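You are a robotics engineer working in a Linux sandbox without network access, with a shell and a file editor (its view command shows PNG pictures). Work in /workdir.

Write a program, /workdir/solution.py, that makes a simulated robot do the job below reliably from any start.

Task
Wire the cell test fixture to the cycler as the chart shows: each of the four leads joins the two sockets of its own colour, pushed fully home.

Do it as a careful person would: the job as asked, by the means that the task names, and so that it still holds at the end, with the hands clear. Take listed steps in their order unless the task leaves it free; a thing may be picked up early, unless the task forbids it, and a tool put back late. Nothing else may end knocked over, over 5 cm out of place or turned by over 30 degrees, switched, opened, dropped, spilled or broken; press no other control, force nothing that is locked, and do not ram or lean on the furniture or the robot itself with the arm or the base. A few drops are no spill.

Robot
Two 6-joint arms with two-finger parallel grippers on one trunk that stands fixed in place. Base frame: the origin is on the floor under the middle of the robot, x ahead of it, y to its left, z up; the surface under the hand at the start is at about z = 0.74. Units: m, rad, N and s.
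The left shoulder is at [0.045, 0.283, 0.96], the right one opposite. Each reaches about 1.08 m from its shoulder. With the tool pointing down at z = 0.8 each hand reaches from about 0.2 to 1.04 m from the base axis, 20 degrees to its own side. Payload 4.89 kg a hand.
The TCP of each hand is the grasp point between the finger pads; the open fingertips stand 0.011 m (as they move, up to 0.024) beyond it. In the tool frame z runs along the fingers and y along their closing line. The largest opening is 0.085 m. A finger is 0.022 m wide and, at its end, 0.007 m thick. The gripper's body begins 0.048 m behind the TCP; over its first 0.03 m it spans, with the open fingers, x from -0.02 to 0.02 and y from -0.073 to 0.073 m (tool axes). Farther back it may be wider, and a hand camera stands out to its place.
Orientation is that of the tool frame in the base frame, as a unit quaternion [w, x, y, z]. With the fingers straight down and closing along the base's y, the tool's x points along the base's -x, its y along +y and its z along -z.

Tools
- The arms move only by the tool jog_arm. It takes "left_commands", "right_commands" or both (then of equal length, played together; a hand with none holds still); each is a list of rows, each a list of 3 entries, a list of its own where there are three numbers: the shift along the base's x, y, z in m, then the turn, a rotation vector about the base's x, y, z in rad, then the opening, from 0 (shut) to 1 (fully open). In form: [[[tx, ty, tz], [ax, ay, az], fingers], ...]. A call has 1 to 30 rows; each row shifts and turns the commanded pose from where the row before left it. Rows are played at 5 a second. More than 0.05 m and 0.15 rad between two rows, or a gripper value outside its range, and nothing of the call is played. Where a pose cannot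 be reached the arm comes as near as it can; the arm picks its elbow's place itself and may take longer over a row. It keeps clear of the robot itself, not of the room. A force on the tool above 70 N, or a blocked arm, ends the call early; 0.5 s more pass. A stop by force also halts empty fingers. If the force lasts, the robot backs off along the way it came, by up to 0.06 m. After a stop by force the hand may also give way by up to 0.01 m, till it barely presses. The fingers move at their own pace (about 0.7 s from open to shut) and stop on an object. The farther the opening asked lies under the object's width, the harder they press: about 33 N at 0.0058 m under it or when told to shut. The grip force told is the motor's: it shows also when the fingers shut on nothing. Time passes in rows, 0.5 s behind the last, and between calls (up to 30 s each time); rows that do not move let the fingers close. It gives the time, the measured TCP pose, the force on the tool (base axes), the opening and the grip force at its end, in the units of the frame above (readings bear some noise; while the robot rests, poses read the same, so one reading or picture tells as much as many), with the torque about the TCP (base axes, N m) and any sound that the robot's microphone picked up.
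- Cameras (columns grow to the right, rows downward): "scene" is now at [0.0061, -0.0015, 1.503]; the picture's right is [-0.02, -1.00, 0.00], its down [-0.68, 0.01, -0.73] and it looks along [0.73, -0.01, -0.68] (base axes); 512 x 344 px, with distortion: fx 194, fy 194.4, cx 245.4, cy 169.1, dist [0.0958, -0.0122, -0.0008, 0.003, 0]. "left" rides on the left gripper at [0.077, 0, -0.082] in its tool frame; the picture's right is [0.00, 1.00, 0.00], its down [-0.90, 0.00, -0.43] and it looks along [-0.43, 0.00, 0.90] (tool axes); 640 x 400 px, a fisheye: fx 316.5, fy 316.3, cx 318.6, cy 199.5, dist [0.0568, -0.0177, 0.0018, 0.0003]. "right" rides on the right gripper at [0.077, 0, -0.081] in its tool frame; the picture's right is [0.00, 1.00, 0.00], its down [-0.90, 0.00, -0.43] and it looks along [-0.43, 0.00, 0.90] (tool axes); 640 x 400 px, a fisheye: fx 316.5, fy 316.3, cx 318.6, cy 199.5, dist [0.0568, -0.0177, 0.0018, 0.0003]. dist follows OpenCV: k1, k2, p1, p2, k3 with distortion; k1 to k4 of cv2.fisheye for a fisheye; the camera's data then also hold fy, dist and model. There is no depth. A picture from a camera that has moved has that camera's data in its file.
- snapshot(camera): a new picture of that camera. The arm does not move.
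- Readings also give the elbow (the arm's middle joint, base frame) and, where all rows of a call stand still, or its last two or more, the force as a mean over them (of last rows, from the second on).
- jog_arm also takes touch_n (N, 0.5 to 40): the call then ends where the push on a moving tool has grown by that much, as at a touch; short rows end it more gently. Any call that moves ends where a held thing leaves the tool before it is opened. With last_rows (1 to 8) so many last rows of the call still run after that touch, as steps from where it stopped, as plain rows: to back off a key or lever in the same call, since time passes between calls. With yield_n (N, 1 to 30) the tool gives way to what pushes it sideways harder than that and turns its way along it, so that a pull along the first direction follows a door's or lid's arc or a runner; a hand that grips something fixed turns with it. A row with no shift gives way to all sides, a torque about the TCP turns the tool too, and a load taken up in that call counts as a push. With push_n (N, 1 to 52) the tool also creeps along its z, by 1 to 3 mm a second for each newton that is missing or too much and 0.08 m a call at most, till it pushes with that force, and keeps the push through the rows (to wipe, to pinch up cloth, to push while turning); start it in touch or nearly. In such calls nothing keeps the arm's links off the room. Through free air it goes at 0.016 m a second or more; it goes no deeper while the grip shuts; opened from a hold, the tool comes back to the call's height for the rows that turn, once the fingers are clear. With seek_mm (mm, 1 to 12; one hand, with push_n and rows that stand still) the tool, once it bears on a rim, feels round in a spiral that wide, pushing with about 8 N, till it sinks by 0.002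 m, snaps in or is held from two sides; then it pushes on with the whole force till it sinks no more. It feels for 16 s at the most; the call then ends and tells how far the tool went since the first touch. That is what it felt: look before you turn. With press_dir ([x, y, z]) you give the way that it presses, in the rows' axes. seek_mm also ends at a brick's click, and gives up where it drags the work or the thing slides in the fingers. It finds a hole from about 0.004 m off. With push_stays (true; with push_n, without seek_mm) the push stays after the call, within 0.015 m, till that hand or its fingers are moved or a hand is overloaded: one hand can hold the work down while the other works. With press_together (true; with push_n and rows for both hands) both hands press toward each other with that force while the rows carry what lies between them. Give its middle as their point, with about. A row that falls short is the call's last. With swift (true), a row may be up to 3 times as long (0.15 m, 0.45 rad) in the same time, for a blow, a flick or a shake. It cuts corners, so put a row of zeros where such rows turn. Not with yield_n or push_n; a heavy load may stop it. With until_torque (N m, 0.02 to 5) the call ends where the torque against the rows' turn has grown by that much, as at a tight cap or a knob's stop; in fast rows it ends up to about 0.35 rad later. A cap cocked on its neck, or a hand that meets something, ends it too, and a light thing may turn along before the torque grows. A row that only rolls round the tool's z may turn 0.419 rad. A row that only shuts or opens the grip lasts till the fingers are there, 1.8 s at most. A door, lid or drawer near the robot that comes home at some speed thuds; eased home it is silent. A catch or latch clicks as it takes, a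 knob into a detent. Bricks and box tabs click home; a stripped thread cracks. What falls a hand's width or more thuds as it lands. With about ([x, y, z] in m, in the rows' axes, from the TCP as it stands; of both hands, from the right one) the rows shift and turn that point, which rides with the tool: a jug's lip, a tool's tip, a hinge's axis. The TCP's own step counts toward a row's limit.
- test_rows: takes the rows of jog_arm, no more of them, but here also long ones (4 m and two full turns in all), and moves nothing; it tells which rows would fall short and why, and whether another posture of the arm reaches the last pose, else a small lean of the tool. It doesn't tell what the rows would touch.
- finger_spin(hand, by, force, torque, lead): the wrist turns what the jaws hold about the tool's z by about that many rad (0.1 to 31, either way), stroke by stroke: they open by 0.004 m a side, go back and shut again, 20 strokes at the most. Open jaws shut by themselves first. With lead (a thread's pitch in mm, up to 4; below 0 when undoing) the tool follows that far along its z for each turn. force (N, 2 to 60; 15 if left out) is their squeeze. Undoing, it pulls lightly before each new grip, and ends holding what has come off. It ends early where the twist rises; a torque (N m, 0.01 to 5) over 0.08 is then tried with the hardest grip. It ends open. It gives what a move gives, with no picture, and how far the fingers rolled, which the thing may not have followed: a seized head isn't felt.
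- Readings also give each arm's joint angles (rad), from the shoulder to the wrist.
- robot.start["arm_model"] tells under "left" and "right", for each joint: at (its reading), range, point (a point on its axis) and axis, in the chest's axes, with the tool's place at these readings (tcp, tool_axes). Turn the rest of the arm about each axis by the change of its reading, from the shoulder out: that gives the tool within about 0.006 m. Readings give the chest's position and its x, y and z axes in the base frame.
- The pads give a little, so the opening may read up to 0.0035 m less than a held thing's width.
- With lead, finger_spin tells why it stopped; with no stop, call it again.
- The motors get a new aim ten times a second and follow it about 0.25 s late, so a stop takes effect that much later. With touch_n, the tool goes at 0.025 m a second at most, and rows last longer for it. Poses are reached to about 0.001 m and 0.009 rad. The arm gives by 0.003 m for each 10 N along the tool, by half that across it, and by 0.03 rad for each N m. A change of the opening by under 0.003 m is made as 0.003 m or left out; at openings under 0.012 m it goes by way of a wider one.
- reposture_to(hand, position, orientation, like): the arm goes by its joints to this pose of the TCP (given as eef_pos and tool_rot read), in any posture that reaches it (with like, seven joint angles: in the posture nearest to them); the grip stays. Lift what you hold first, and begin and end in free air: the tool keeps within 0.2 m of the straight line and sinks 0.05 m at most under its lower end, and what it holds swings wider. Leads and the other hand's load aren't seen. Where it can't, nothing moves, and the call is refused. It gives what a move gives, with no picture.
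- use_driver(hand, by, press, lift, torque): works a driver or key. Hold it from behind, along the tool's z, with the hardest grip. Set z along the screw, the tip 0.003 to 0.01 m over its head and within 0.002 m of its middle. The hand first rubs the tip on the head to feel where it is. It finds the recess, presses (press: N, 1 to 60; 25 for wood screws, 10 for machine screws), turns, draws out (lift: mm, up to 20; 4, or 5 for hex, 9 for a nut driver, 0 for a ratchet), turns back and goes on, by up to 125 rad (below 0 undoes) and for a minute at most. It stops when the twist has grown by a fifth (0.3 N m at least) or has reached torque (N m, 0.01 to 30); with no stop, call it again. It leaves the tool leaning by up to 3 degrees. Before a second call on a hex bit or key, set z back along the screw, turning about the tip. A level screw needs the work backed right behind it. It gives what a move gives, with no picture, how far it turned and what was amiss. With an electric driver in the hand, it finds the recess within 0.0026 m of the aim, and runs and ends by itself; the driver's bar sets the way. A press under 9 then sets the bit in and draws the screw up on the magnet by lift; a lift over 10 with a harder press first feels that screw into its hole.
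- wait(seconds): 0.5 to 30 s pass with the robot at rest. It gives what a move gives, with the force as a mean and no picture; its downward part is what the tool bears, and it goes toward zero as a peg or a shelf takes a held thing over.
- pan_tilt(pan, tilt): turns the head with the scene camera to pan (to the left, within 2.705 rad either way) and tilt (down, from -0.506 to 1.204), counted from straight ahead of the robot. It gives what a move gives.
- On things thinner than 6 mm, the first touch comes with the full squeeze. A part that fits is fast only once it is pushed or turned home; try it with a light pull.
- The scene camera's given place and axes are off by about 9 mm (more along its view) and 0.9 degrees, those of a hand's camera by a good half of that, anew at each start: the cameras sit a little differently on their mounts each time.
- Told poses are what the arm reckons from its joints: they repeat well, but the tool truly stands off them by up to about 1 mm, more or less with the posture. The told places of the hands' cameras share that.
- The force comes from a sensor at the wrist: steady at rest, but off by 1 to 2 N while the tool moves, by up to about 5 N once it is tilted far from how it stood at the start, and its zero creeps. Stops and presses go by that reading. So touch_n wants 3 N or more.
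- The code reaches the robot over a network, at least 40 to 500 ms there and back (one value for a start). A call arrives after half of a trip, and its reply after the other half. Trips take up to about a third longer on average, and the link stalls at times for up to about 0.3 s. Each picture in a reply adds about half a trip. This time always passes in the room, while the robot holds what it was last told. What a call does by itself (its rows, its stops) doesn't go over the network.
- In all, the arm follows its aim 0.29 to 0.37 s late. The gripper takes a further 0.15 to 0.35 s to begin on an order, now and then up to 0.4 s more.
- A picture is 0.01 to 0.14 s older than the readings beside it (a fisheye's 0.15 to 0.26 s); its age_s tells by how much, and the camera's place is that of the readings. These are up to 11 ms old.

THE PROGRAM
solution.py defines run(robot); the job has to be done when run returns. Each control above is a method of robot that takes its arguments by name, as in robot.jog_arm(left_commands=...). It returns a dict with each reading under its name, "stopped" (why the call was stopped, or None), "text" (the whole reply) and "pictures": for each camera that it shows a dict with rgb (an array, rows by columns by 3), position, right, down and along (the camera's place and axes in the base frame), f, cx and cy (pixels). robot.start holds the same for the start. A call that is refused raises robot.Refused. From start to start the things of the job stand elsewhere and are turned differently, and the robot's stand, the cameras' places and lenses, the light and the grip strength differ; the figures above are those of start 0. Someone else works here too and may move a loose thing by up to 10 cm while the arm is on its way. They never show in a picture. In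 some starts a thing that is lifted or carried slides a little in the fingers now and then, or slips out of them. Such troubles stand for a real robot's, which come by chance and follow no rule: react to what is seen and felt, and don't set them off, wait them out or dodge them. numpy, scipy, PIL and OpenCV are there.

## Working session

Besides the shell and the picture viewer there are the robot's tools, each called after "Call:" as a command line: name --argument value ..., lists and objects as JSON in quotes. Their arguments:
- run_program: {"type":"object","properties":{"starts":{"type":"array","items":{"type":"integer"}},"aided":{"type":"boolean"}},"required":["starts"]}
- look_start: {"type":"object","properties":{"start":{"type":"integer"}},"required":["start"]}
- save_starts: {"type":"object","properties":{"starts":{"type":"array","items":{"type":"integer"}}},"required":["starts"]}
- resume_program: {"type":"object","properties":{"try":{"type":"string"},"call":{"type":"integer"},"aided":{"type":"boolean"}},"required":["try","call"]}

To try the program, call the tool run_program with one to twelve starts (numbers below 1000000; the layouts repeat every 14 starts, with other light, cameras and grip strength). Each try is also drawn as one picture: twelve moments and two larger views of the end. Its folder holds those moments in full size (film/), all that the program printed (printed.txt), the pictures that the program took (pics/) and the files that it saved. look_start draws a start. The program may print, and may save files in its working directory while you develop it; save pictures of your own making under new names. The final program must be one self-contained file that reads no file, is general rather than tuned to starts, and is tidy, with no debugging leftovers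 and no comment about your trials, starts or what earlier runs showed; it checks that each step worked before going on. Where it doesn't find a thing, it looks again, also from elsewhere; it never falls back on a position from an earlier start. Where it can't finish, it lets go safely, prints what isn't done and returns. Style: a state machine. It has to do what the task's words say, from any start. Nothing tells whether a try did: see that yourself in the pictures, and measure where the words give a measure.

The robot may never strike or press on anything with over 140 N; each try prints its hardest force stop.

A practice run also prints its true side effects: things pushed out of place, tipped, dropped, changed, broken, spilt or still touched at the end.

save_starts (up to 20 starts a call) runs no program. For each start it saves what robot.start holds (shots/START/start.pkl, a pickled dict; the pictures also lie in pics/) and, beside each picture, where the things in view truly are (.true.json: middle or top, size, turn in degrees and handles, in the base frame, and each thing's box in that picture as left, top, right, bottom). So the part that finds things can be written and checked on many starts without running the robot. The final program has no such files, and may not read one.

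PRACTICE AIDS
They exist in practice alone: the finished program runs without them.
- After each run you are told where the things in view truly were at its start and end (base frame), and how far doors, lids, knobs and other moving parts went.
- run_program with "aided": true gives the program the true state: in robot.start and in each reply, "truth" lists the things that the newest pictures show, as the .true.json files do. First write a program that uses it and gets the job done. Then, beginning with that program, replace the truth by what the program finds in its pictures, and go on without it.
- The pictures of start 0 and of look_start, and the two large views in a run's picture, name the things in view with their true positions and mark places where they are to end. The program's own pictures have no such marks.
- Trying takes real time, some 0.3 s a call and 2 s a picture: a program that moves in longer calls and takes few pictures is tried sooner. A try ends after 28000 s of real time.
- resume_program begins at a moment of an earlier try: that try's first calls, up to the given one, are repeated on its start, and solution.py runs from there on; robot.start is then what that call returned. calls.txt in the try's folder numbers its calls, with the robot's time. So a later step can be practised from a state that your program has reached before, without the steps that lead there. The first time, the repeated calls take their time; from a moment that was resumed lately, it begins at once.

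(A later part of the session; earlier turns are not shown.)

```bash
cd /workdir && cat dev/p5_job.py
```

```text
# ---------------------------------------------------------------- the job

PIN_LENGTH = PIN_TIP - BODY_FRONT
STANDOFF = 0.025
PUSH_FORCES = (22, 30, 30, 30, 30, 30, 34, 38)
FREE_FORCE, FREE_MOMENT, ARM_GIVE = 2.5, 0.2, 0.00012
STILL, PROUD = 0.0006, 0.0022
MAX_PICKS, MAX_AIMS, MAX_RESEATS = 40, 6, 10


class Job:
    """The state machine: each state is a method that returns the next one, or None at the end."""

    def __init__(self, robot):
        self.arms = {hand: Arm(robot, hand) for hand in HANDS}
        self.arm = self.arms["right"]
        self.bench = self.overview = None
        self.colour = self.target = None
        self.grasp = self.grip = self.hole = self.unloaded = None
        self.stuck = False
        self.standing = {}
        self.picks = self.empty_looks = self.aims = 0
        self.failures = []
        self.reseats = collections.Counter()
        self.unchecked, self.not_home = set(), set()

    def run(self):
        state = self.survey
        while state:
            state = state()

    # -- helpers

    @property
    def panel(self):
        return self.bench.panels[self.target]

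    def height(self, above):
        return (self.bench.z if self.bench else BENCH_Z) + above

    def travel(self, pose):
        return self.arm.travel(pose, self.height(0.135))

    def park(self, arm):
        if not arm.parked:
            arm.parked = arm.travel(Pose([0.47, 0.47 * SIDE[arm.hand], self.height(0.26)], attitude(0.0, 0.0)), self.height(0.135))

    def use(self, hand):
        """Gives the room over the bench to one arm."""
        for arm in self.arms.values():
            if arm.hand != hand:
                self.park(arm)
        self.arm = self.arms[hand]

    def fail(self, reason):
        """Notes a failed pick, so that the next choice prefers another plug or another way."""
        print(f"{self.colour} plug: {reason}")
        self.failures.append(self.grasp.plug)

    def tries(self, plug):
        return sum(other.colour == plug.colour and np.linalg.norm(other.middle - plug.middle) < 0.02 for other in self.failures)

    def plan(self, arm, view, plug, plugs):
        return plan_grasp(self.bench, arm, view, plug, [other for other in plugs if other is not plug], self.tries(plug))

    def loose_plugs(self, view, centre, half):
        return [plug for colour in COLOURS if self.bench.open_sockets(colour) for plug in self.bench.find_plugs(view, colour, centre, half)]

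    def holds_plug(self):
        return 0.011 < self.arm.gap < 0.0148

    def holds_plug_askew(self):
        """Whether the fingers hold a plug by its corners, or together with a cord."""
        return 0.0148 <= self.arm.gap < 0.0215

    def at_socket(self, grip, out):
        """The tool's pose that holds a plug so far out from home."""
        return grip.tool_pose(self.hole + (PIN_LENGTH - out) * self.panel.inward, self.panel.yaw)

    def above_socket(self):
        return self.at_socket(USUAL_GRIP, 0.004).shifted(0.025 * UP)

    def carry_to(self, pose):
        """Lifts the plug a little, keeps it off the panels and lowers it to a pose; stops if the lead pulls."""
        cruise = self.height(0.095)
        lifted = self.arm.pose.at_height(cruise)
        back = max(0.0, 0.075 - self.bench.depth(lifted.position))
        way = [lifted] + ([lifted.shifted(-back * self.panel.inward)] if back > 0.005 else [])
        return self.arm.move(*way, pose.at_height(cruise), pose, touch_n=9)

    def forget_seat(self):
        self.bench.seated.discard((self.target, self.colour))
        self.standing.pop((self.target, self.colour), None)

    def depth_in(self):
        """How deep the pin's tip is in the socket, by the arm's reading."""
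        return (self.grip.tip(self.arm.pose) - self.hole) @ self.panel.inward

    def binding(self, pivot):
        """The side force and the moment with which the socket tries to bring the pin into line."""
        arm, inward = self.arm, self.panel.inward
        force = arm.force - self.unloaded[0]
        moment = arm.torque - self.unloaded[1] - np.cross(pivot - arm.pose.position, force)
        return force - (force @ inward) * inward, moment - (moment @ inward) * inward

    # -- states

    def survey(self):
        """Each hand finds its panel, and calibrates its camera on the sockets."""
        panels = {}
        for hand in HANDS:
            self.use(hand)
            for side, back in ((0.15, 0.0), (0.25, 0.08), (0.05, 0.08), (0.15, -0.06)):
                self.travel(looking_at(np.array([0.87 - back, SIDE[hand] * side, self.height(SOCKET_HEIGHT)]), 0.0, np.radians(28), 0.42))
                rows = [panel for _, panel in find_panels(self.arm.look())]
                if len(rows) < 2:
                    continue
                panel = max(rows, key=lambda row: SIDE[hand] * row.middle[1])
                views = []
                for yaw, tilt, distance in ((0, 30, 0.32), (-40, 25, 0.23), (0, 8, 0.23), (0, 33, 0.21), (40, 25, 0.23)):
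                    self.arm.move(looking_at(panel.middle, panel.yaw + np.radians(yaw), np.radians(tilt), distance))
                    views.append(self.arm.look())
                result = calibrate(views, panel)
                if result:
                    self.arm.mount, panels[hand] = result
                    break
            else:
                print(f"The sockets on the {hand} were not found.")
                return self.finish
        self.bench = Bench(panels)
        return self.choose

    def choose(self):
        """Looks over the bench and picks the next plug, its socket and the hand that takes it."""
        if len(self.bench.seated) == 2 * len(COLOURS) or self.picks >= MAX_PICKS or self.empty_looks >= 6:
            return self.inspect
        if self.empty_looks:
            self.use(HANDS[self.empty_looks % 2])
        middle = np.mean([panel.middle for panel in self.bench.panels.values()], axis=0)
        side = SIDE[self.arm.hand] * (0.05 + 0.09 * (self.empty_looks // 2))
        centre = np.array([middle[0] - 0.09, middle[1] + side, self.bench.z])
        self.travel(looking_at(centre, 0.0, np.radians(5), 0.38))
        self.arm.set_fingers(WIDE)
        view = self.overview = self.arm.look()
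        plugs = self.loose_plugs(view, middle - [0.1, 0.0, 0.0], 0.48)
        options = []
        for plug, arm in itertools.product(plugs, self.arms.values()):
            grasp = self.plan(arm, view, plug, plugs)
            if grasp is None:
                continue
            wanted = self.bench.open_sockets(plug.colour)
            target = arm.hand if arm.hand in wanted else wanted[0]
            relay = 4.0 if target != arm.hand and grasp.direct else 0.0
            order = 60.0 * self.bench.depth(plug.middle) - 3.0 * (len(wanted) == 1) - 3.0 * arm.spare_reach(grasp.pose)
            options.append((grasp.cost + relay + 5.0 * self.tries(plug) + order, arm.hand, target, grasp))
        if not options:
            self.empty_looks += 1
            return self.choose
        self.empty_looks = 0
        self.picks += 1
        _, hand, self.target, self.grasp = min(options, key=lambda option: option[0])
        self.colour = self.grasp.plug.colour
        self.use(hand)
        return self.approach

    def approach(self):
        """Hovers over the plug and corrects the grasp from close by, until plug and hand agree."""
        self.arm.opening = AJAR
        for attempt in range(4):
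            hover = self.grasp.pose.shifted(HOVER * UP)
            if not (self.travel(hover) if attempt == 0 else self.arm.move(hover)):
                self.fail("its place was not reached")
                return self.choose
            view, old = self.arm.look(), self.grasp.plug
            plugs = self.loose_plugs(view, old.middle, 0.07)
            same = [plug for plug in plugs if plug.colour == old.colour and np.linalg.norm(plug.middle - old.middle) < 0.02]
            if not same:
                self.fail("it is not where it was seen")
                return self.choose
            grasp = self.plan(self.arm, view, same[0], plugs)
            if grasp is None:
                self.fail("there is no room for the fingers")
                return self.choose
            swing = np.linalg.norm(self.grasp.pose.turn_to(grasp.pose))
            self.grasp = grasp
            if swing < 0.4:
                break
        return self.take

    def take(self):
        """Lowers the fingers to the bench beside the plug and shuts them, above any cord that lies there."""
        arm, grasp = self.arm, self.grasp
        self.unchecked = set(self.bench.seated)
        arm.move(grasp.landing.shifted(HOVER * UP), grasp.landing.shifted(0.02 * UP), step=0.02)
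        arm.move(grasp.landing.shifted(-0.0035 * UP), step=0.003, touch_n=4)
        offset = arm.pose.position - grasp.landing.position
        if offset[2] > 0.005 or np.linalg.norm(offset[:2]) > 0.004:
            self.fail("the fingers met something above the bench")
            return self.choose
        raised = max(offset[2] + 0.0012, 0.0035 if grasp.cluttered else -np.inf)
        if grasp.landing is grasp.pose:
            arm.jog(arm.rows((raised - offset[2]) * UP))
        else:
            arm.move(grasp.landing.shifted(raised * UP), grasp.pose.shifted(raised * UP), step=0.005, touch_n=6)
        arm.set_fingers(SHUT)
        if self.holds_plug_askew() and raised < 0.003:
            arm.set_fingers(AJAR)
            arm.jog(arm.rows((0.004 - raised) * UP))
            arm.set_fingers(SHUT)
        if not (self.holds_plug() or self.holds_plug_askew()):
            self.fail(f"the fingers shut to {1000 * arm.gap:.1f} mm")
            arm.set_fingers(AJAR)
            return self.choose
        self.grip, self.aims = grasp.grip, 0
        self.grip.middle += arm.pose.axes.T @ ((grasp.pose.position[2] - arm.pose.position[2]) * UP)
        if grasp.retreat:
            arm.move(arm.pose.shifted(0.002 * UP - grasp.retreat * heading(grasp.plug.yaw)), touch_n=9)
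        return self.carry if grasp.direct and self.target == arm.hand and self.holds_plug() else self.relay

    def relay(self):
        """Lays the plug where the hand that serves its socket can grasp it well."""
        if self.arm.gap > 0.002:
            pose = plan_resting_place(self.bench, self.overview, self.grasp, self.arm, self.arms[self.target])
            if pose is None:
                self.fail("there is no free place for it")
            elif not self.carry_to(pose.shifted(0.016 * UP)):
                self.fail("the carry ended early")
        return self.set_down

    def set_down(self):
        """Lowers whatever the fingers hold to the bench, and lets go."""
        arm = self.arm
        if arm.gap > 0.002:
            here = arm.pose
            if here.position[2] > self.height(0.05):
                here = here.shifted(-max(0.0, 0.085 - self.bench.depth(here.position)) * self.panel.inward)
                arm.move(here, touch_n=9)
            arm.move(here.at_height(self.height(0.02)), step=0.004, touch_n=4)
        arm.set_fingers(AJAR)
        return self.choose

    def carry(self):
        """Brings the plug before its socket."""
        self.hole = self.panel.socket(self.colour)
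        if self.carry_to(self.at_socket(self.grip, PIN_LENGTH + STANDOFF)) and self.holds_plug():
            return self.aim
        self.fail("the carry ended early")
        return self.set_down

    def aim(self):
        """Measures the plug in the fingers and the hole in one picture, and lines them up."""
        arm, panel = self.arm, self.panel
        self.aims += 1
        view = arm.look()
        hidden = lookalikes(view, self.colour, panel, arm.pose, arm.gap)
        grip = fit_grip(view, self.colour, arm.pose, self.grip, hidden) if self.holds_plug() else None
        if grip is None or self.aims > MAX_AIMS:
            self.fail("it is not seen in the fingers" if grip is None else "it does not go in")
            return self.relay
        hole = find_hole(view, panel, self.colour)
        self.grip, self.hole = grip, panel.socket(self.colour) if hole is None else hole
        home = self.at_socket(grip, 0.0)
        if self.bench.housing_gap(home.place(HAND_POINTS)).min() < 0.001 or not arm.reaches(home) or not grip.is_firm():
            self.fail("it has slid too far in the fingers")
            return self.relay
        pose = self.at_socket(grip, PIN_LENGTH + STANDOFF)
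        swing = np.linalg.norm(arm.pose.turn_to(pose))
        if self.aims < MAX_AIMS and (swing > 0.08 or np.linalg.norm(pose.position - arm.pose.position) > 0.005):
            arm.move(pose, touch_n=9)
            return self.aim
        return self.enter

    def enter(self):
        """Feeds the pin into the hole with a light push, feeling round for it if it meets the rim."""
        arm, inward = self.arm, self.panel.inward
        near = self.at_socket(self.grip, PIN_LENGTH + 0.005)
        arm.move(near, step=0.008, touch_n=9)
        if np.linalg.norm(arm.pose.position - near.position) > 0.0005:
            arm.move(near, touch_n=9)
        self.unloaded = arm.force, arm.torque
        arm.jog(arm.rows(0.013 * inward, step=0.0015), touch_n=10)
        if self.depth_in() < 0.005 and self.holds_plug():
            arm.jog(arm.rows() * 3, push_n=12, seek_mm=3 + self.aims, press_dir=inward.tolist())
        if self.depth_in() > 0.003 and self.holds_plug():
            return self.push
        print(f"{self.colour} plug: the pin missed the hole")
        return self.withdraw

    def push(self):
        """Pushes the plug home, shifting and turning it the way the socket asks wherever it binds."""
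        arm, inward = self.arm, self.panel.inward
        shift, rotation = np.zeros(3), arm.pose.turn_to(self.at_socket(self.grip, 0.0))
        for force in PUSH_FORCES:
            before = self.depth_in()
            pivot = self.hole + 0.5 * before * inward
            rows = arm.rows(shift / 2, rotation / 2) * 2 + arm.rows() * 3
            arm.jog(rows, push_n=force, press_dir=inward.tolist(), about=(pivot - arm.pose.position).tolist())
            (side, moment), depth = self.binding(pivot), self.depth_in()
            shift = ARM_GIVE * np.clip(side, -10.0, 10.0) * (np.abs(side) > FREE_FORCE)
            rotation = np.radians(2) * np.clip(moment / 0.4, -1.0, 1.0) * (np.abs(moment) > FREE_MOMENT)
            settled = force > PUSH_FORCES[0] and depth - before < STILL and not rotation.any()
            if arm.gap < 0.011 or depth > PIN_LENGTH + 0.005 or (settled and depth > PIN_LENGTH - 0.0035):
                break
        if arm.gap > 0.011 and depth < PIN_LENGTH - 0.007:
            print(f"{self.colour} plug: it does not go deeper")
            return self.withdraw
        arm.set_fingers(AJAR)
        arm.move(arm.pose.shifted(0.02 * UP), self.above_socket(), step=0.02)
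        return self.check

    def withdraw(self):
        """Draws the plug straight back, to aim anew."""
        self.forget_seat()
        self.unchecked = set(self.bench.seated)
        self.arm.move(self.arm.pose.shifted(-(STANDOFF + self.depth_in()) * self.panel.inward), step=0.005)
        return self.aim

    def check(self):
        """Looks at a released plug: it is home once it lies flush and a push from a fresh grip has not moved it."""
        arm, socket = self.arm, (self.target, self.colour)
        view = arm.look()
        out = standing_out(view, self.panel, self.colour, lookalikes(view, self.colour, self.panel, arm.pose, arm.gap))
        self.unchecked.discard(socket)
        self.not_home.discard(socket)
        if out is None:
            print(f"{self.colour} plug: it is not in its socket on the {self.target}")
            self.forget_seat()
            return self.choose
        self.bench.seated.add(socket)
        moved = abs(out - self.standing.get(socket, np.inf)) > STILL
        self.standing[socket], self.stuck = out, out > PROUD and not moved
        if (moved or out > PROUD) and self.reseats[socket] < MAX_RESEATS:
            return self.reseat
        if out > PROUD:
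            self.not_home.add(socket)
        return self.choose

    def reseat(self):
        """Takes a fresh grip on a plug in its socket, to push it again or, if it is stuck, to put it in afresh."""
        arm, socket = self.arm, (self.target, self.colour)
        self.reseats[socket] += 1
        self.grip, self.aims = USUAL_GRIP, 0
        pose = self.at_socket(self.grip, max(self.standing[socket], 0.0))
        if arm.move(pose.shifted(0.02 * UP), pose, step=0.005, touch_n=6):
            self.unloaded = arm.force, arm.torque
            arm.set_fingers(SHUT)
            if arm.gap > 0.011 and self.stuck:
                print(f"{self.colour} plug: it sticks {1000 * self.standing[socket]:.1f} mm short of home")
                return self.withdraw
            if arm.gap > 0.011:
                return self.push
            arm.set_fingers(AJAR)
        arm.move(self.above_socket())
        return self.check

    def inspect(self):
        """Visits each plug that may have been disturbed since it was last checked."""
        waiting = self.unchecked & self.bench.seated
        if not waiting:
            return self.finish
        self.target, self.colour = min(waiting, key=lambda socket: (socket[0] != self.arm.hand, self.bench.panels[socket[0]].socket(socket[1])[1]))
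        self.use(self.target)
        self.arm.opening, self.hole = AJAR, self.panel.socket(self.colour)
        self.travel(self.above_socket())
        return self.check

    def finish(self):
        """Lets go, clears the bench of both hands and reports."""
        for arm in (self.arm, *self.arms.values()):
            if arm.opening == SHUT:
                arm.set_fingers(AJAR)
            self.park(arm)
        home = self.bench.seated - self.not_home if self.bench else set()
        missing = [f"{colour} on the {hand}" for colour in COLOURS for hand in HANDS if (hand, colour) not in home]
        print("Not done: " + ", ".join(missing) + "." if missing else "All four leads are plugged in and pushed home.")


def run(robot):
    Job(robot).run()
```

```bash
cd /workdir && cat dev/p4_motion.py
```

```text
# ---------------------------------------------------------------- the arms

MAX_GAP = 0.085
WIDE, AJAR, SHUT = MAX_GAP, 0.028, 0.0
CAMERA_AT, CAMERA_ALONG = np.array([0.0769, 0.0, -0.0815]), np.array([-0.43, 0.0, 0.903])

# The hand with its fingers ajar, as slices in tool axes: (z, x from, x to, half width in y).
HAND_SLICES = ((0.0243, -0.011, 0.011, 0.021), (0.017, -0.011, 0.011, 0.028), (0.002, -0.011, 0.011, 0.028),
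               (-0.012, -0.015, 0.015, 0.028), (-0.022, -0.016, 0.016, 0.047), (-0.035, -0.02, 0.02, 0.053),
               (-0.048, -0.02, 0.02, 0.06), (-0.063, -0.02, 0.02, 0.069), (-0.08, -0.02, 0.02, 0.069),
               (-0.095, -0.04, 0.04, 0.042), (-0.083, -0.058, -0.02, 0.02), (-0.082, 0.06, 0.09, 0.017),
               (-0.1, 0.04, 0.1, 0.017))
HAND_POINTS = np.array([[x, y, z] for z, first, last, half in HAND_SLICES
                        for x in np.linspace(first, last, 4) for y in np.linspace(-half, half, 9)])


def looking_at(target, yaw, tilt, distance):
    """The tool's pose that puts a target in the middle of the hand's picture."""
    axes = attitude(yaw, tilt)
    return Pose(target - axes @ (CAMERA_AT + distance * CAMERA_ALONG), axes)


class Arm:
    """One arm with its gripper and camera."""

    def __init__(self, robot, hand):
        self.robot, self.hand = robot, hand
        self.reading = robot.start
        self.opening = WIDE
        self.mount = np.zeros(6)
        self.parked = False
        # The camera's told place and the arm's reading differ by a steady shift; pictures follow the reading.
        self.camera_shift = self.pose.place(CAMERA_AT) - robot.start["pictures"][hand]["position"]
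        model = robot.start["arm_model"][hand]
        points, axes = np.array(model["point"]), np.array(model["axis"])
        lateral = axes[1]
        self.base = points[0] + np.array(robot.start["chest position"])
        self.offset = (points[6] - points[0]) @ lateral
        self.links = sum(np.linalg.norm(np.cross(points[b] - points[a], lateral)) for a, b in ((1, 3), (3, 4)))
        self.wrist, self.flange = abs((points[6] - points[5]) @ axes[5]), abs((model["tcp"] - points[5]) @ axes[6])

    @property
    def pose(self):
        w, x, y, z = self.reading[f"{self.hand}_tool_rot"]
        return Pose(self.reading[f"{self.hand}_eef_pos"], Rotation.from_quat([x, y, z, w]).as_matrix())

    @property
    def gap(self):
        return self.reading[f"{self.hand}_finger_gap"]

    @property
    def force(self):
        return np.array(self.reading[f"{self.hand}_force"])

    @property
    def torque(self):
        return np.array(self.reading[f"{self.hand}_torque"])

    def spare_reach(self, pose):
        """How much farther the arm could stretch at a pose; negative if it is out of reach."""
        wrist = pose.position - self.flange * pose.axes[:, 2] - self.base
        swing = np.arctan2(wrist[1], wrist[0]) - np.arcsin(self.offset / np.hypot(wrist[0], wrist[1]))
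        if abs(wrap(pose.yaw - swing)) > 2.8:
            return -1.0
        lateral = heading(swing + np.pi / 2)
        link = np.cross(pose.axes[:, 2], lateral)
        return self.links - np.linalg.norm(np.cross(wrist - self.wrist * link / np.linalg.norm(link), lateral))

    def reaches(self, pose):
        return self.spare_reach(pose) > 0.012

    def jog(self, rows, **options):
        """Plays rows; whether they ran to their end."""
        self.parked = False
        for first in range(0, len(rows), 30):
            self.reading = self.robot.jog_arm(**{f"{self.hand}_commands": rows[first:first + 30]}, **options)
            if self.reading["stopped"]:
                return False
        return True

    def rows(self, shift=np.zeros(3), rotation=np.zeros(3), step=0.04):
        count = max(1, int(np.ceil(max(np.linalg.norm(shift) / step, np.linalg.norm(rotation) / 0.12))))
        return [[(shift / count).tolist(), (rotation / count).tolist(), self.opening / MAX_GAP]] * count

    def move(self, *poses, step=0.04, **options):
        """Goes straight from pose to pose and settles; whether it came to the last one."""
        rows, here = [], self.pose
        for pose in poses:
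            legs = [pose]
            yaws = [wrap(end.yaw + 0.4 * SIDE[self.hand]) for end in (here, pose)]
            if abs(yaws[1] - yaws[0]) > 2.5:
                legs.insert(0, Pose((here.position + pose.position) / 2, turn((yaws[1] - yaws[0]) / 2 * UP) @ here.axes))
            for leg in legs:
                rows += self.rows(leg.position - here.position, here.turn_to(leg), step)
                here = leg
        return self.jog(rows + self.rows(), **options) and np.linalg.norm(self.pose.position - here.position) < 0.008

    def travel(self, pose, height):
        """Goes to a pose, crossing the bench no lower than a height."""
        here = self.pose
        way = [here.at_height(height)] if here.position[2] < height - 0.005 else []
        way += [pose.at_height(height)] if pose.position[2] < height - 0.005 else []
        return self.move(*way, pose)

    def set_fingers(self, opening):
        self.opening = opening
        self.jog(self.rows())

    def look(self):
        picture = self.robot.snapshot(camera=self.hand)["pictures"][self.hand]
        return View({**picture, "position": picture["position"] + self.camera_shift}, self.mount)


# ---------------------------------------------------------------- planning

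HOVER = 0.065
CLEAN = 0.02


class Grasp:
    """A way to take a plug; it is direct if the plug can then go straight into a socket."""

    def __init__(self, plug, bench_z, along=GRIP_ALONG, twist=0.0, tilt=GRIP_TILT, lean=0.0):
        self.plug, self.along, self.twist, self.tilt, self.lean = plug, along, twist, tilt, lean
        axes = attitude(plug.yaw + twist, tilt, lean)
        half = AJAR / 2 + FINGER_END
        drop = FINGER_HALF * abs(axes[2, 0]) + half * abs(axes[2, 1]) - FINGER_TIP * axes[2, 2]
        z = bench_z + drop + 0.001
        point = plug.point(along)
        self.pose = Pose(point + axes[:, 2] * (z - point[2]) / axes[2, 2], axes)
        self.direct = abs(twist) < 1.0 and lean == 0.0 and along == GRIP_ALONG
        self.cost = (0.0 if self.direct else 4.0) + 2.5 * abs(np.sin(twist)) + (abs(twist) > 1.0) \
            + 3.0 * abs(tilt - GRIP_TILT) + 6.0 * abs(lean) + 60.0 * abs(along - GRIP_ALONG)
        self.cluttered, self.landing, self.retreat = False, self.pose, 0.0

    def slid(self, distance):
        """The grasp's pose, moved along the plug toward its pin."""
        return self.pose.shifted(distance * heading(self.plug.yaw))

    @property
    def grip(self):
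        point = self.pose.axes.T @ (self.plug.point(self.along) - self.pose.position)
        return Grip(point - self.along * attitude(0.0, self.tilt)[0], self.tilt)


def clutter(view, plug, along):
    """The share of the mat that is covered where the fingers close on a plug."""
    points, a, b = plane_grid(plug.point(along) - 0.003 * UP, heading(plug.yaw), heading(plug.yaw + np.pi / 2), 0.021, 0.001)
    own = np.vstack([BODY, RELIEF]) @ turn(plug.yaw * UP).T + plug.middle
    clear_of_plug = outside(view.project(points).reshape(-1, 2), hull(view.project(own))).reshape(a.shape) > 1.5
    zone = (abs(a) <= FINGER_HALF + 0.001) & (abs(b) > BODY_HALF + 0.002) & clear_of_plug
    return float((view.sample(view.maps["mat"], points)[zone] < 0.5).mean())


def plan_grasp(bench, arm, view, plug, others, tries):
    """The cheapest grasp of a plug that this arm reaches and that keeps clear of everything, or None.

    Where a cord crosses the plug, the fingers land on free mat ahead or behind and comb the cord away;
    a cord over the pin is shed by drawing the plug back before it is lifted. Each further try lands elsewhere.
    """
    def has_room(pose):
        if not (arm.reaches(pose) and arm.reaches(pose.shifted(HOVER * UP))):
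            return False
        points = pose.place(HAND_POINTS)
        loose = [segment_gap(points, other.point(RELIEF_END), other.point(BODY_FRONT)).min() for other in others]
        return bench.fixed_gap(points) > 0.004 and min(loose, default=1.0) > 0.008

    twists = np.radians([0, 10, -10, 20, -20, 30, -30])
    grasps = [Grasp(plug, bench.z, along, twist, tilt, lean) for along in (GRIP_ALONG, -0.019, 0.004)
              for twist in np.r_[twists, wrap(twists + np.pi)]
              for tilt in (GRIP_TILT, np.radians(6), np.radians(18)) for lean in np.radians([0, 8, -8, 16, -16])]
    grasp = next((grasp for grasp in sorted(grasps, key=lambda grasp: grasp.cost) if has_room(grasp.pose)), None)
    if grasp is None:
        return None
    slide = 0.0
    grasp.cluttered = clutter(view, plug, grasp.along) > CLEAN
    if grasp.cluttered:
        slides = [0.0] + [slide for slide in np.arange(-0.04, 0.061, 0.01) if abs(slide) > 0.005 and has_room(grasp.slid(slide))]
        slides.sort(key=lambda slide: clutter(view, plug, grasp.along + slide) + max(0.6 * slide, -1.5 * slide))
        slide = slides[2 * tries % len(slides)]
        grasp.landing = grasp.slid(slide)
        grasp.cost += 3.0
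    if (slide < 0 or clutter(view, plug, 0.018) > CLEAN) and has_room(grasp.slid(-0.035)) \
            and bench.housing_gap(plug.point(RELIEF_END - 0.05)) > 0:
        grasp.retreat = 0.035
    return grasp


def plan_resting_place(bench, view, grasp, carrier, taker):
    """The tool's pose that lays a plug on free mat, where the taker can grasp it directly; None if there is none."""
    plug = grasp.plug
    free = np.maximum(view.maps["mat"], 0.7 * view.maps[plug.colour])
    middle = np.mean([panel.middle for panel in bench.panels.values()], axis=0)
    best, best_cost = None, np.inf
    for back, side in itertools.product(np.arange(0.09, 0.25, 0.015), np.arange(-0.24, 0.241, 0.02)):
        place = np.array([middle[0] - back, middle[1] + side, plug.middle[2]])
        for yaw in {plug.yaw + grasp.twist - np.pi * (abs(grasp.twist) > 1.0), *np.radians([-75, -40, 0, 40, 75])}:
            swing = wrap(yaw - plug.yaw - grasp.twist + np.pi * (abs(grasp.twist) > 1.0))
            cost = 10.0 * np.linalg.norm(place - plug.middle) + 0.4 * abs(swing)
            if cost > best_cost or np.linalg.norm(place - plug.middle) < 0.035:
                continue
            rotation = turn(swing * UP)
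            pose = Pose(place + rotation @ (grasp.pose.position - plug.middle), rotation @ grasp.pose.axes)
            again = Grasp(Plug(plug.colour, place, yaw, 1.0), bench.z).pose
            if min(carrier.spare_reach(pose), taker.spare_reach(again)) < 0.03:
                continue
            if min(bench.fixed_gap(end.place(HAND_POINTS)) for end in (pose, again)) < 0.015:
                continue
            points, _, _ = plane_grid(place, heading(yaw), heading(yaw + np.pi / 2), 0.034, 0.002)
            cost += 30.0 * (1.0 - view.sample(free, points).mean())
            if cost < best_cost:
                best, best_cost = pose, cost
    return best
```

```bash
cd /workdir && cat dev/p1_vision.py
```

```text
"""Wire the cell test fixture to the cycler: four leads, each between the two sockets of its colour."""
import collections
import itertools

import cv2
import numpy as np
from scipy.optimize import least_squares
from scipy.spatial.transform import Rotation

COLOURS = ("red", "black", "blue", "yellow")
HANDS = ("left", "right")
SIDE = {"left": 1.0, "right": -1.0}
UP = np.array([0.0, 0.0, 1.0])
BENCH_Z = 0.74

# A banana plug, along its axis from its middle (m): strain relief, square body, pin.
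RELIEF_END, BODY_REAR, BODY_FRONT, PIN_TIP = -0.0326, -0.0222, 0.0125, 0.0295
BODY_HALF, BODY_ROUNDING, PIN_RADIUS = 0.00645, 0.0019, 0.002

# A panel holds a level row of four coloured discs, each round a hole.
SOCKET_PITCH, SOCKET_HEIGHT, DISC_RADIUS = 0.05, 0.046, 0.011

# An envelope that holds either housing, from the middle of its socket row and from the bench.
HOUSING_INNER, HOUSING_OUTER, HOUSING_HEIGHT = 0.11, 0.19, 0.103

MAT_RGB = np.array([100.0, 180.0, 143.0])


def heading(yaw):
    return np.array([np.cos(yaw), np.sin(yaw), 0.0])


def wrap(angle):
    return (angle + np.pi) % (2 * np.pi) - np.pi


def ramp(value, low, high):
    return np.clip((value - low) / (high - low), 0.0, 1.0)


def turn(vector):
    return Rotation.from_rotvec(vector).as_matrix()


# ---------------------------------------------------------------- pictures

class View:
    """One picture of a hand's fisheye camera, with its geometry and colour maps."""

    def __init__(self, picture, mount=np.zeros(6)):
        axes = np.array([picture["right"], picture["down"], picture["along"]], float).T
        u, _, vt = np.linalg.svd(axes)
        self.told = (np.array(picture["position"], float), u @ vt)
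        self.focal = np.array([picture["f"], picture["fy"]])
        self.centre = np.array([picture["cx"], picture["cy"]])
        self.dist = np.array(picture["dist"], float)
        self.set_mount(mount)
        self.rgb = self.balance(np.asarray(picture["rgb"], np.float32))
        self.maps = self.colour_maps(self.rgb)

    def set_mount(self, mount):
        """Corrects the told pose by a shift and a turn, both in the camera's own axes."""
        position, axes = self.told
        self.position = position + axes @ mount[:3]
        self.axes = axes @ turn(mount[3:])

    @staticmethod
    def balance(rgb):
        """Evens out brightness and colour cast by the bench mat."""
        r, g, b = rgb[..., 0], rgb[..., 1], rgb[..., 2]
        mat = (g > 1.3 * r) & (g > 1.08 * b) & (g > 70)
        if mat.sum() < 2000:
            return rgb
        return (rgb * (MAT_RGB / np.median(rgb[mat], axis=0))).astype(np.float32)

    @staticmethod
    def colour_maps(rgb):
        smooth = cv2.GaussianBlur(rgb, (0, 0), 0.6)
        r, g, b = smooth[..., 0], smooth[..., 1], smooth[..., 2]
        top = np.maximum(np.maximum(r, g), b)
        spread = top - np.minimum(np.minimum(r, g), b)
        scale = top + 15.0
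        return {
            "red": ramp((r - np.maximum(g, b)) / scale, 0.05, 0.35),
            "yellow": (ramp((np.minimum(r, g) - b) / scale, 0.03, 0.2)
                       * ramp(r / (g + 1), 0.7, 0.88) * ramp(g / (r + 1), 0.5, 0.7)),
            "blue": ramp((b - g) / scale, 0.03, 0.2) * ramp((b - r) / scale, 0.25, 0.45),
            "black": ramp(top, 115.0, 75.0) * ramp(spread, 42.0, 20.0),
            "grey": ramp(spread / scale, 0.3, 0.16) * ramp(top, 60.0, 95.0),
            "mat": ramp((g - r) / scale, 0.16, 0.3) * ramp((g - b) / scale, 0.0, 0.1) * ramp(top, 30.0, 55.0),
        }

    def distort(self, angle):
        square = angle * angle
        k = self.dist
        return 1 + square * (k[0] + square * (k[1] + square * (k[2] + square * k[3])))

    def project(self, points):
        local = (np.asarray(points, float) - self.position) @ self.axes
        radius = np.hypot(local[..., 0], local[..., 1]) + 1e-12
        angle = np.arctan2(radius, local[..., 2])
        return self.centre + self.focal * local[..., :2] * (angle * self.distort(angle) / radius)[..., None]

    def ray(self, pixels):
        flat = (np.asarray(pixels, float) - self.centre) / self.focal
        radius = np.hypot(flat[..., 0], flat[..., 1]) + 1e-12
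        angle = radius
        for _ in range(8):
            angle = radius / self.distort(angle)
        local = np.concatenate([flat * (np.sin(angle) / radius)[..., None], np.cos(angle)[..., None]], -1)
        return local @ self.axes.T

    def on_plane(self, pixels, point, normal):
        rays = self.ray(pixels)
        return self.position + rays * (((point - self.position) @ normal) / (rays @ normal))[..., None]

    def sample(self, image, points):
        """Values of an image where the points appear; zero outside the picture."""
        pixels = self.project(points).astype(np.float32)
        grid = pixels.reshape(-1, pixels.shape[-2], 2)
        values = cv2.remap(image, grid, None, cv2.INTER_LINEAR, borderValue=0)
        return values.reshape(pixels.shape[:-1] + image.shape[2:])


# ---------------------------------------------------------------- sockets

class Panel:
    """A row of four sockets; yaw is the direction in which a plug goes in."""

    def __init__(self, middle, yaw, order):
        self.middle, self.yaw, self.order = np.array(middle, float), yaw, tuple(order)

    @property
    def inward(self):
        return heading(self.yaw)

    @property
    def across(self):
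        return heading(self.yaw + np.pi / 2)

    def slot(self, index):
        return self.middle + (index - 1.5) * SOCKET_PITCH * self.across

    def socket(self, colour):
        return self.slot(self.order.index(colour))

    def circle(self, centre, radius, count=24):
        angles = np.arange(count) * 2 * np.pi / count
        return centre + radius * (np.cos(angles)[:, None] * self.across + np.sin(angles)[:, None] * UP)


def disc_scores(view, panel, centre):
    """How much a place looks like a disc of each colour on a grey panel."""
    inside, outside = panel.circle(centre, 0.62 * DISC_RADIUS), panel.circle(centre, 1.3 * DISC_RADIUS)
    surround = view.sample(view.maps["grey"], outside).mean()
    return np.array([view.sample(view.maps[colour], inside).mean() for colour in COLOURS]) * surround


def find_panels(view):
    """All socket rows in a picture as (score, panel), best first."""
    level = np.array([0.0, 0.0, BENCH_Z + SOCKET_HEIGHT])
    blobs = []
    for colour in ("red", "yellow", "blue"):
        count, _, stats, centres = cv2.connectedComponentsWithStats((view.maps[colour] > 0.5).astype(np.uint8))
        for area, pixel in zip(stats[1:, cv2.CC_STAT_AREA], centres[1:]):
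            if area < 15 or view.ray(pixel)[2] > -0.1:
                continue
            place = view.on_plane(pixel, level, UP)
            full = np.pi * (DISC_RADIUS * view.focal[0] / np.linalg.norm(place - view.position)) ** 2
            if 0.2 * full < area < 1.8 * full:
                blobs.append((colour, place))
    rows = []
    for (colour_a, a), (colour_b, b) in itertools.combinations(blobs, 2):
        if b[1] < a[1]:
            a, b = b, a
        steps = np.linalg.norm(b - a) / SOCKET_PITCH
        count = int(round(steps))
        yaw = np.arctan2(b[1] - a[1], b[0] - a[0]) - np.pi / 2
        if colour_a == colour_b or not 1 <= count <= 3 or abs(steps / count - 1) > 0.15 or abs(yaw) > 0.7:
            continue
        for first in range(4 - count):
            places = [a + (b - a) * (index - first) / count for index in range(4)]
            panel = Panel(np.mean(places, axis=0), yaw, COLOURS)
            table = np.array([disc_scores(view, panel, place) for place in places])
            order = max(itertools.permutations(range(4)), key=lambda o: table[range(4), o].sum())
            panel.order = tuple(COLOURS[index] for index in order)
            rows.append((table[range(4), order].mean(), panel))
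    found = []
    for score, panel in sorted(rows, key=lambda row: -row[0]):
        if score > 0.8 and all(np.linalg.norm(panel.middle - other.middle) > 0.15 for _, other in found):
            found.append((score, panel))
    return found
```

```bash
cd /workdir && cat dev/p2_calib.py
```

```text
def plane_grid(centre, first, second, half, step):
    """Points of a square patch; columns run along first, rows along second."""
    ticks = np.arange(-round(half / step), round(half / step) + 1) * step
    a, b = np.meshgrid(ticks, ticks)
    return centre + a[..., None] * first + b[..., None] * second, a, b


def disc_pixel(view, panel, colour):
    """Where the middle of a socket's disc appears, or None if the disc is not seen whole."""
    centre = panel.socket(colour)
    for _ in range(6):
        points, a, b = plane_grid(centre, panel.across, UP, 0.0145, 0.0005)
        weight = view.sample(view.maps[colour], points) * (np.hypot(a, b) < 0.0145)
        if weight.sum() < 300:
            return None
        weight = np.maximum(weight, np.hypot(a, b) < 0.005)
        centre = (points * weight[..., None]).sum((0, 1)) / weight.sum()
    whole = view.sample(view.maps[colour], panel.circle(centre, 0.7 * DISC_RADIUS)).mean() > 0.85
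    framed = view.sample(view.maps["grey"], panel.circle(centre, 1.3 * DISC_RADIUS)).mean() > 0.85
    return view.project(centre) if whole and framed else None


def calibrate(views, panel):
    """Fits the camera's mount and the panel's place to views of the sockets from several sides.

    Returns (mount, panel), or None if too few sockets were seen or they disagree.
    """
    sightings = []
    for view in views:
        near = [row for _, row in find_panels(view) if np.linalg.norm(row.middle - panel.middle) < 0.03]
        for colour in COLOURS:
            pixel = disc_pixel(view, near[0] if near else panel, colour)
            if pixel is not None:
                sightings.append((view, colour, pixel))
    if len(sightings) < 12:
        return None
    spread = np.array([0.004] * 3 + [0.008] * 3)

    def misfit(x):
        row = Panel(x[6:9], x[9], panel.order)
        for view in views:
            view.set_mount(x[:6])
        errors = [(view.project(row.socket(colour)) - pixel) / 0.5 for view, colour, pixel in sightings]
        return np.concatenate(errors + [x[:6] / spread, [(x[8] - BENCH_Z - SOCKET_HEIGHT) / 0.002]])

    fit = least_squares(misfit, np.r_[np.zeros(6), panel.middle, panel.yaw], x_scale=0.01, loss="soft_l1", f_scale=2.0)
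    if np.median(np.abs(misfit(fit.x))) > 2.5:
        return None
    return fit.x[:6], Panel(fit.x[6:9], fit.x[9], panel.order)


# ---------------------------------------------------------------- plugs on the bench

def section(along, radius, count=12):
    angles = (np.arange(count) + 0.5) * 2 * np.pi / count
    return np.c_[np.full(count, along), radius * np.cos(angles), radius * np.sin(angles)]


def rounded_box(low, high, radius):
    """Points whose convex hull is a box with rounded edges."""
    outward = np.array([step for step in itertools.product((0, 1), repeat=3) if any(step)], float)
    outward /= np.linalg.norm(outward, axis=1)[:, None]
    middle, half = (np.array(high) + low) / 2, (np.array(high) - low) / 2
    return np.vstack([middle + signs * (half - radius + radius * outward) for signs in itertools.product((-1, 1), repeat=3)])


BODY = rounded_box([BODY_REAR, -BODY_HALF, -BODY_HALF], [BODY_FRONT, BODY_HALF, BODY_HALF], BODY_ROUNDING)
RIBBED_END = rounded_box([BODY_REAR, -0.0066, -0.0066], [-0.017, 0.0066, 0.0066], BODY_ROUNDING)
FRONT_END = rounded_box([0.004, -BODY_HALF, -BODY_HALF], [BODY_FRONT, BODY_HALF, BODY_HALF], BODY_ROUNDING)
RELIEF = np.vstack([section(RELIEF_END, 0.0028), section(RELIEF_END + 0.0007, 0.0032), section(BODY_REAR, 0.0046)])
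CORD = np.vstack([section(RELIEF_END - 0.01, 0.0028), section(RELIEF_END, 0.0028)])
PIN = np.vstack([section(BODY_FRONT, PIN_RADIUS), section(PIN_TIP, PIN_RADIUS)])


class Plug:
    """A plug lying on the bench; yaw is the direction of its pin."""

    def __init__(self, colour, middle, yaw, score):
        self.colour, self.middle, self.yaw, self.score = colour, middle, yaw, score

    def point(self, along):
        return self.middle + along * heading(self.yaw)


def outline(shape, corners):
    """Soft mask of the convex hull of points given in pixels."""
    mask = np.zeros(shape, np.uint8)
    hull = cv2.convexHull(np.round(corners * 16).astype(np.int32))
    cv2.fillConvexPoly(mask, hull, 1, cv2.LINE_8, 4)
    return mask


def plug_template(yaw, slant, step):
    """Weights on the colour map and on the grey map for a plug seen from a slanted direction."""
    size = 2 * int(0.042 / step) + 1

    def draw(part):
        points = part @ turn(yaw * UP).T
        return outline((size, size), (points[:, :2] - points[:, 2:] * slant) / step + size // 2)

    body, relief, pin = draw(BODY), draw(RELIEF), draw(PIN)
    solid = body | relief
    rim = cv2.dilate(body, np.ones((2 * int(0.003 / step) + 1,) * 2, np.uint8)) & ~solid & 1
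    pin &= ~solid & 1
    on_colour = solid / solid.sum() - 0.8 * rim / rim.sum() - 0.15 * pin / max(pin.sum(), 1)
    return on_colour.astype(np.float32), (0.25 * pin / max(pin.sum(), 1)).astype(np.float32)


def fit_plug(view, colour, seed, yaws, reach, step):
    """The best place and direction for a plug near the seed."""
    ray = seed - view.position
    points, _, _ = plane_grid(seed, heading(0), heading(np.pi / 2), int(0.042 / step) * step + reach, step)
    coloured, grey = view.sample(view.maps[colour], points), view.sample(view.maps["grey"], points)
    best = Plug(colour, seed, 0.0, -np.inf)
    for yaw in yaws:
        on_colour, on_grey = plug_template(yaw, ray[:2] / ray[2], step)
        scores = cv2.matchTemplate(coloured, on_colour, cv2.TM_CCORR) + cv2.matchTemplate(grey, on_grey, cv2.TM_CCORR)
        _, score, _, (column, row) = cv2.minMaxLoc(scores)
        if score > best.score:
            shift = np.array([column - len(scores) // 2, row - len(scores) // 2, 0]) * step
            best = Plug(colour, seed + shift, wrap(yaw), score)
    return best


def segment_gap(points, start, end):
    """Distance from each point to a line segment."""
    span = end - start
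    share = np.clip((points - start) @ span / (span @ span), 0.0, 1.0)
    return np.linalg.norm(points - start - share[..., None] * span, axis=-1)


class Bench:
    """The work surface, the two panels (by the hand that serves each) and the plugs already seated."""

    def __init__(self, panels):
        self.panels = panels
        self.z = np.mean([panel.middle[2] for panel in panels.values()]) - SOCKET_HEIGHT
        self.seated = set()

    def open_sockets(self, colour):
        return [hand for hand in HANDS if (hand, colour) not in self.seated]

    def depth(self, points):
        """How far points lie in front of the panels."""
        return np.min([(panel.middle - points) @ panel.inward for panel in self.panels.values()], axis=0)

    def housing_gap(self, points):
        """Distance from each point to the nearer of the two housings; negative inside."""
        gaps = []
        for hand, panel in self.panels.items():
            offset = points - panel.middle
            outward = SIDE[hand] * (offset @ panel.across)
            sides = np.stack([-(offset @ panel.inward), outward - HOUSING_OUTER, -HOUSING_INNER - outward,
                              points[..., 2] - self.z - HOUSING_HEIGHT], -1)
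            gaps.append(np.linalg.norm(np.maximum(sides, 0), axis=-1) + np.minimum(sides.max(-1), 0))
        return np.min(gaps, axis=0)

    def fixed_gap(self, points):
        """Distance from the points to the housings and the seated plugs."""
        gap = self.housing_gap(points).min()
        for hand, colour in self.seated:
            socket, inward = self.panels[hand].socket(colour), self.panels[hand].inward
            gap = min(gap, segment_gap(points, socket, socket - 0.045 * inward).min() - 0.007)
        return gap

    def is_seated_plug(self, view, plug):
        """Whether what seems to lie on the bench is a seated plug in the line of sight."""
        panels = [self.panels[hand] for hand, colour in self.seated if colour == plug.colour]
        bodies = [panel.socket(plug.colour) - 0.016 * panel.inward for panel in panels]
        return any(segment_gap(body, view.position, plug.middle) < 0.016 for body in bodies)

    def find_plugs(self, view, colour, centre, half):
        """Loose plugs of a colour that lie on the mat within a square round the centre, best first."""
        step = 0.001
        points, _, _ = plane_grid(np.r_[centre[:2], self.z + BODY_HALF], heading(0), heading(np.pi / 2), half, step)
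        coloured = (view.sample(view.maps[colour], points) > 0.5).astype(np.uint8)
        near_mat = cv2.blur(view.sample(view.maps["mat"], points), (41, 41))
        coloured = cv2.morphologyEx(coloured, cv2.MORPH_CLOSE, np.ones((3, 3), np.uint8))
        thickness = cv2.distanceTransform(coloured, cv2.DIST_L2, 5) * step
        thick = (thickness > 0.0035) & (near_mat > 0.3)
        seeds, strength = points[thick], thickness[thick]
        keep = (self.housing_gap(seeds) > 0.002) & (self.depth(seeds) > -0.04)
        plugs = []
        while keep.any() and len(plugs) < 16:
            seed = seeds[np.argmax(strength * keep)]
            keep &= np.linalg.norm(seeds - seed, axis=1) > 0.02
            plug = fit_plug(view, colour, seed, np.radians(np.arange(0, 360, 10)), 0.02, step)
            if plug.score > 0.6:
                plug = fit_plug(view, colour, plug.middle, plug.yaw + np.radians(np.arange(-8, 9, 1.6)), 0.003, step / 2)
            plugs.append(plug)
        found = []
        for plug in sorted(plugs, key=lambda plug: -plug.score):
            body = plug.point(-0.0035)
            if plug.score < 0.7 or self.is_seated_plug(view, plug):
                continue
            if all(segment_gap(body, other.point(RELIEF_END - 0.01), other.point(PIN_TIP)) > 0.009 for other in found):
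                sides, _, across = plane_grid(body, heading(plug.yaw), heading(plug.yaw + np.pi / 2), 0.02, 0.002)
                beside = view.sample(view.maps["mat"], sides)
                if min(beside[across > 0.009].mean(), beside[across < -0.009].mean()) > 0.12:
                    found.append(plug)
        return found[:len(self.open_sockets(colour))]
```

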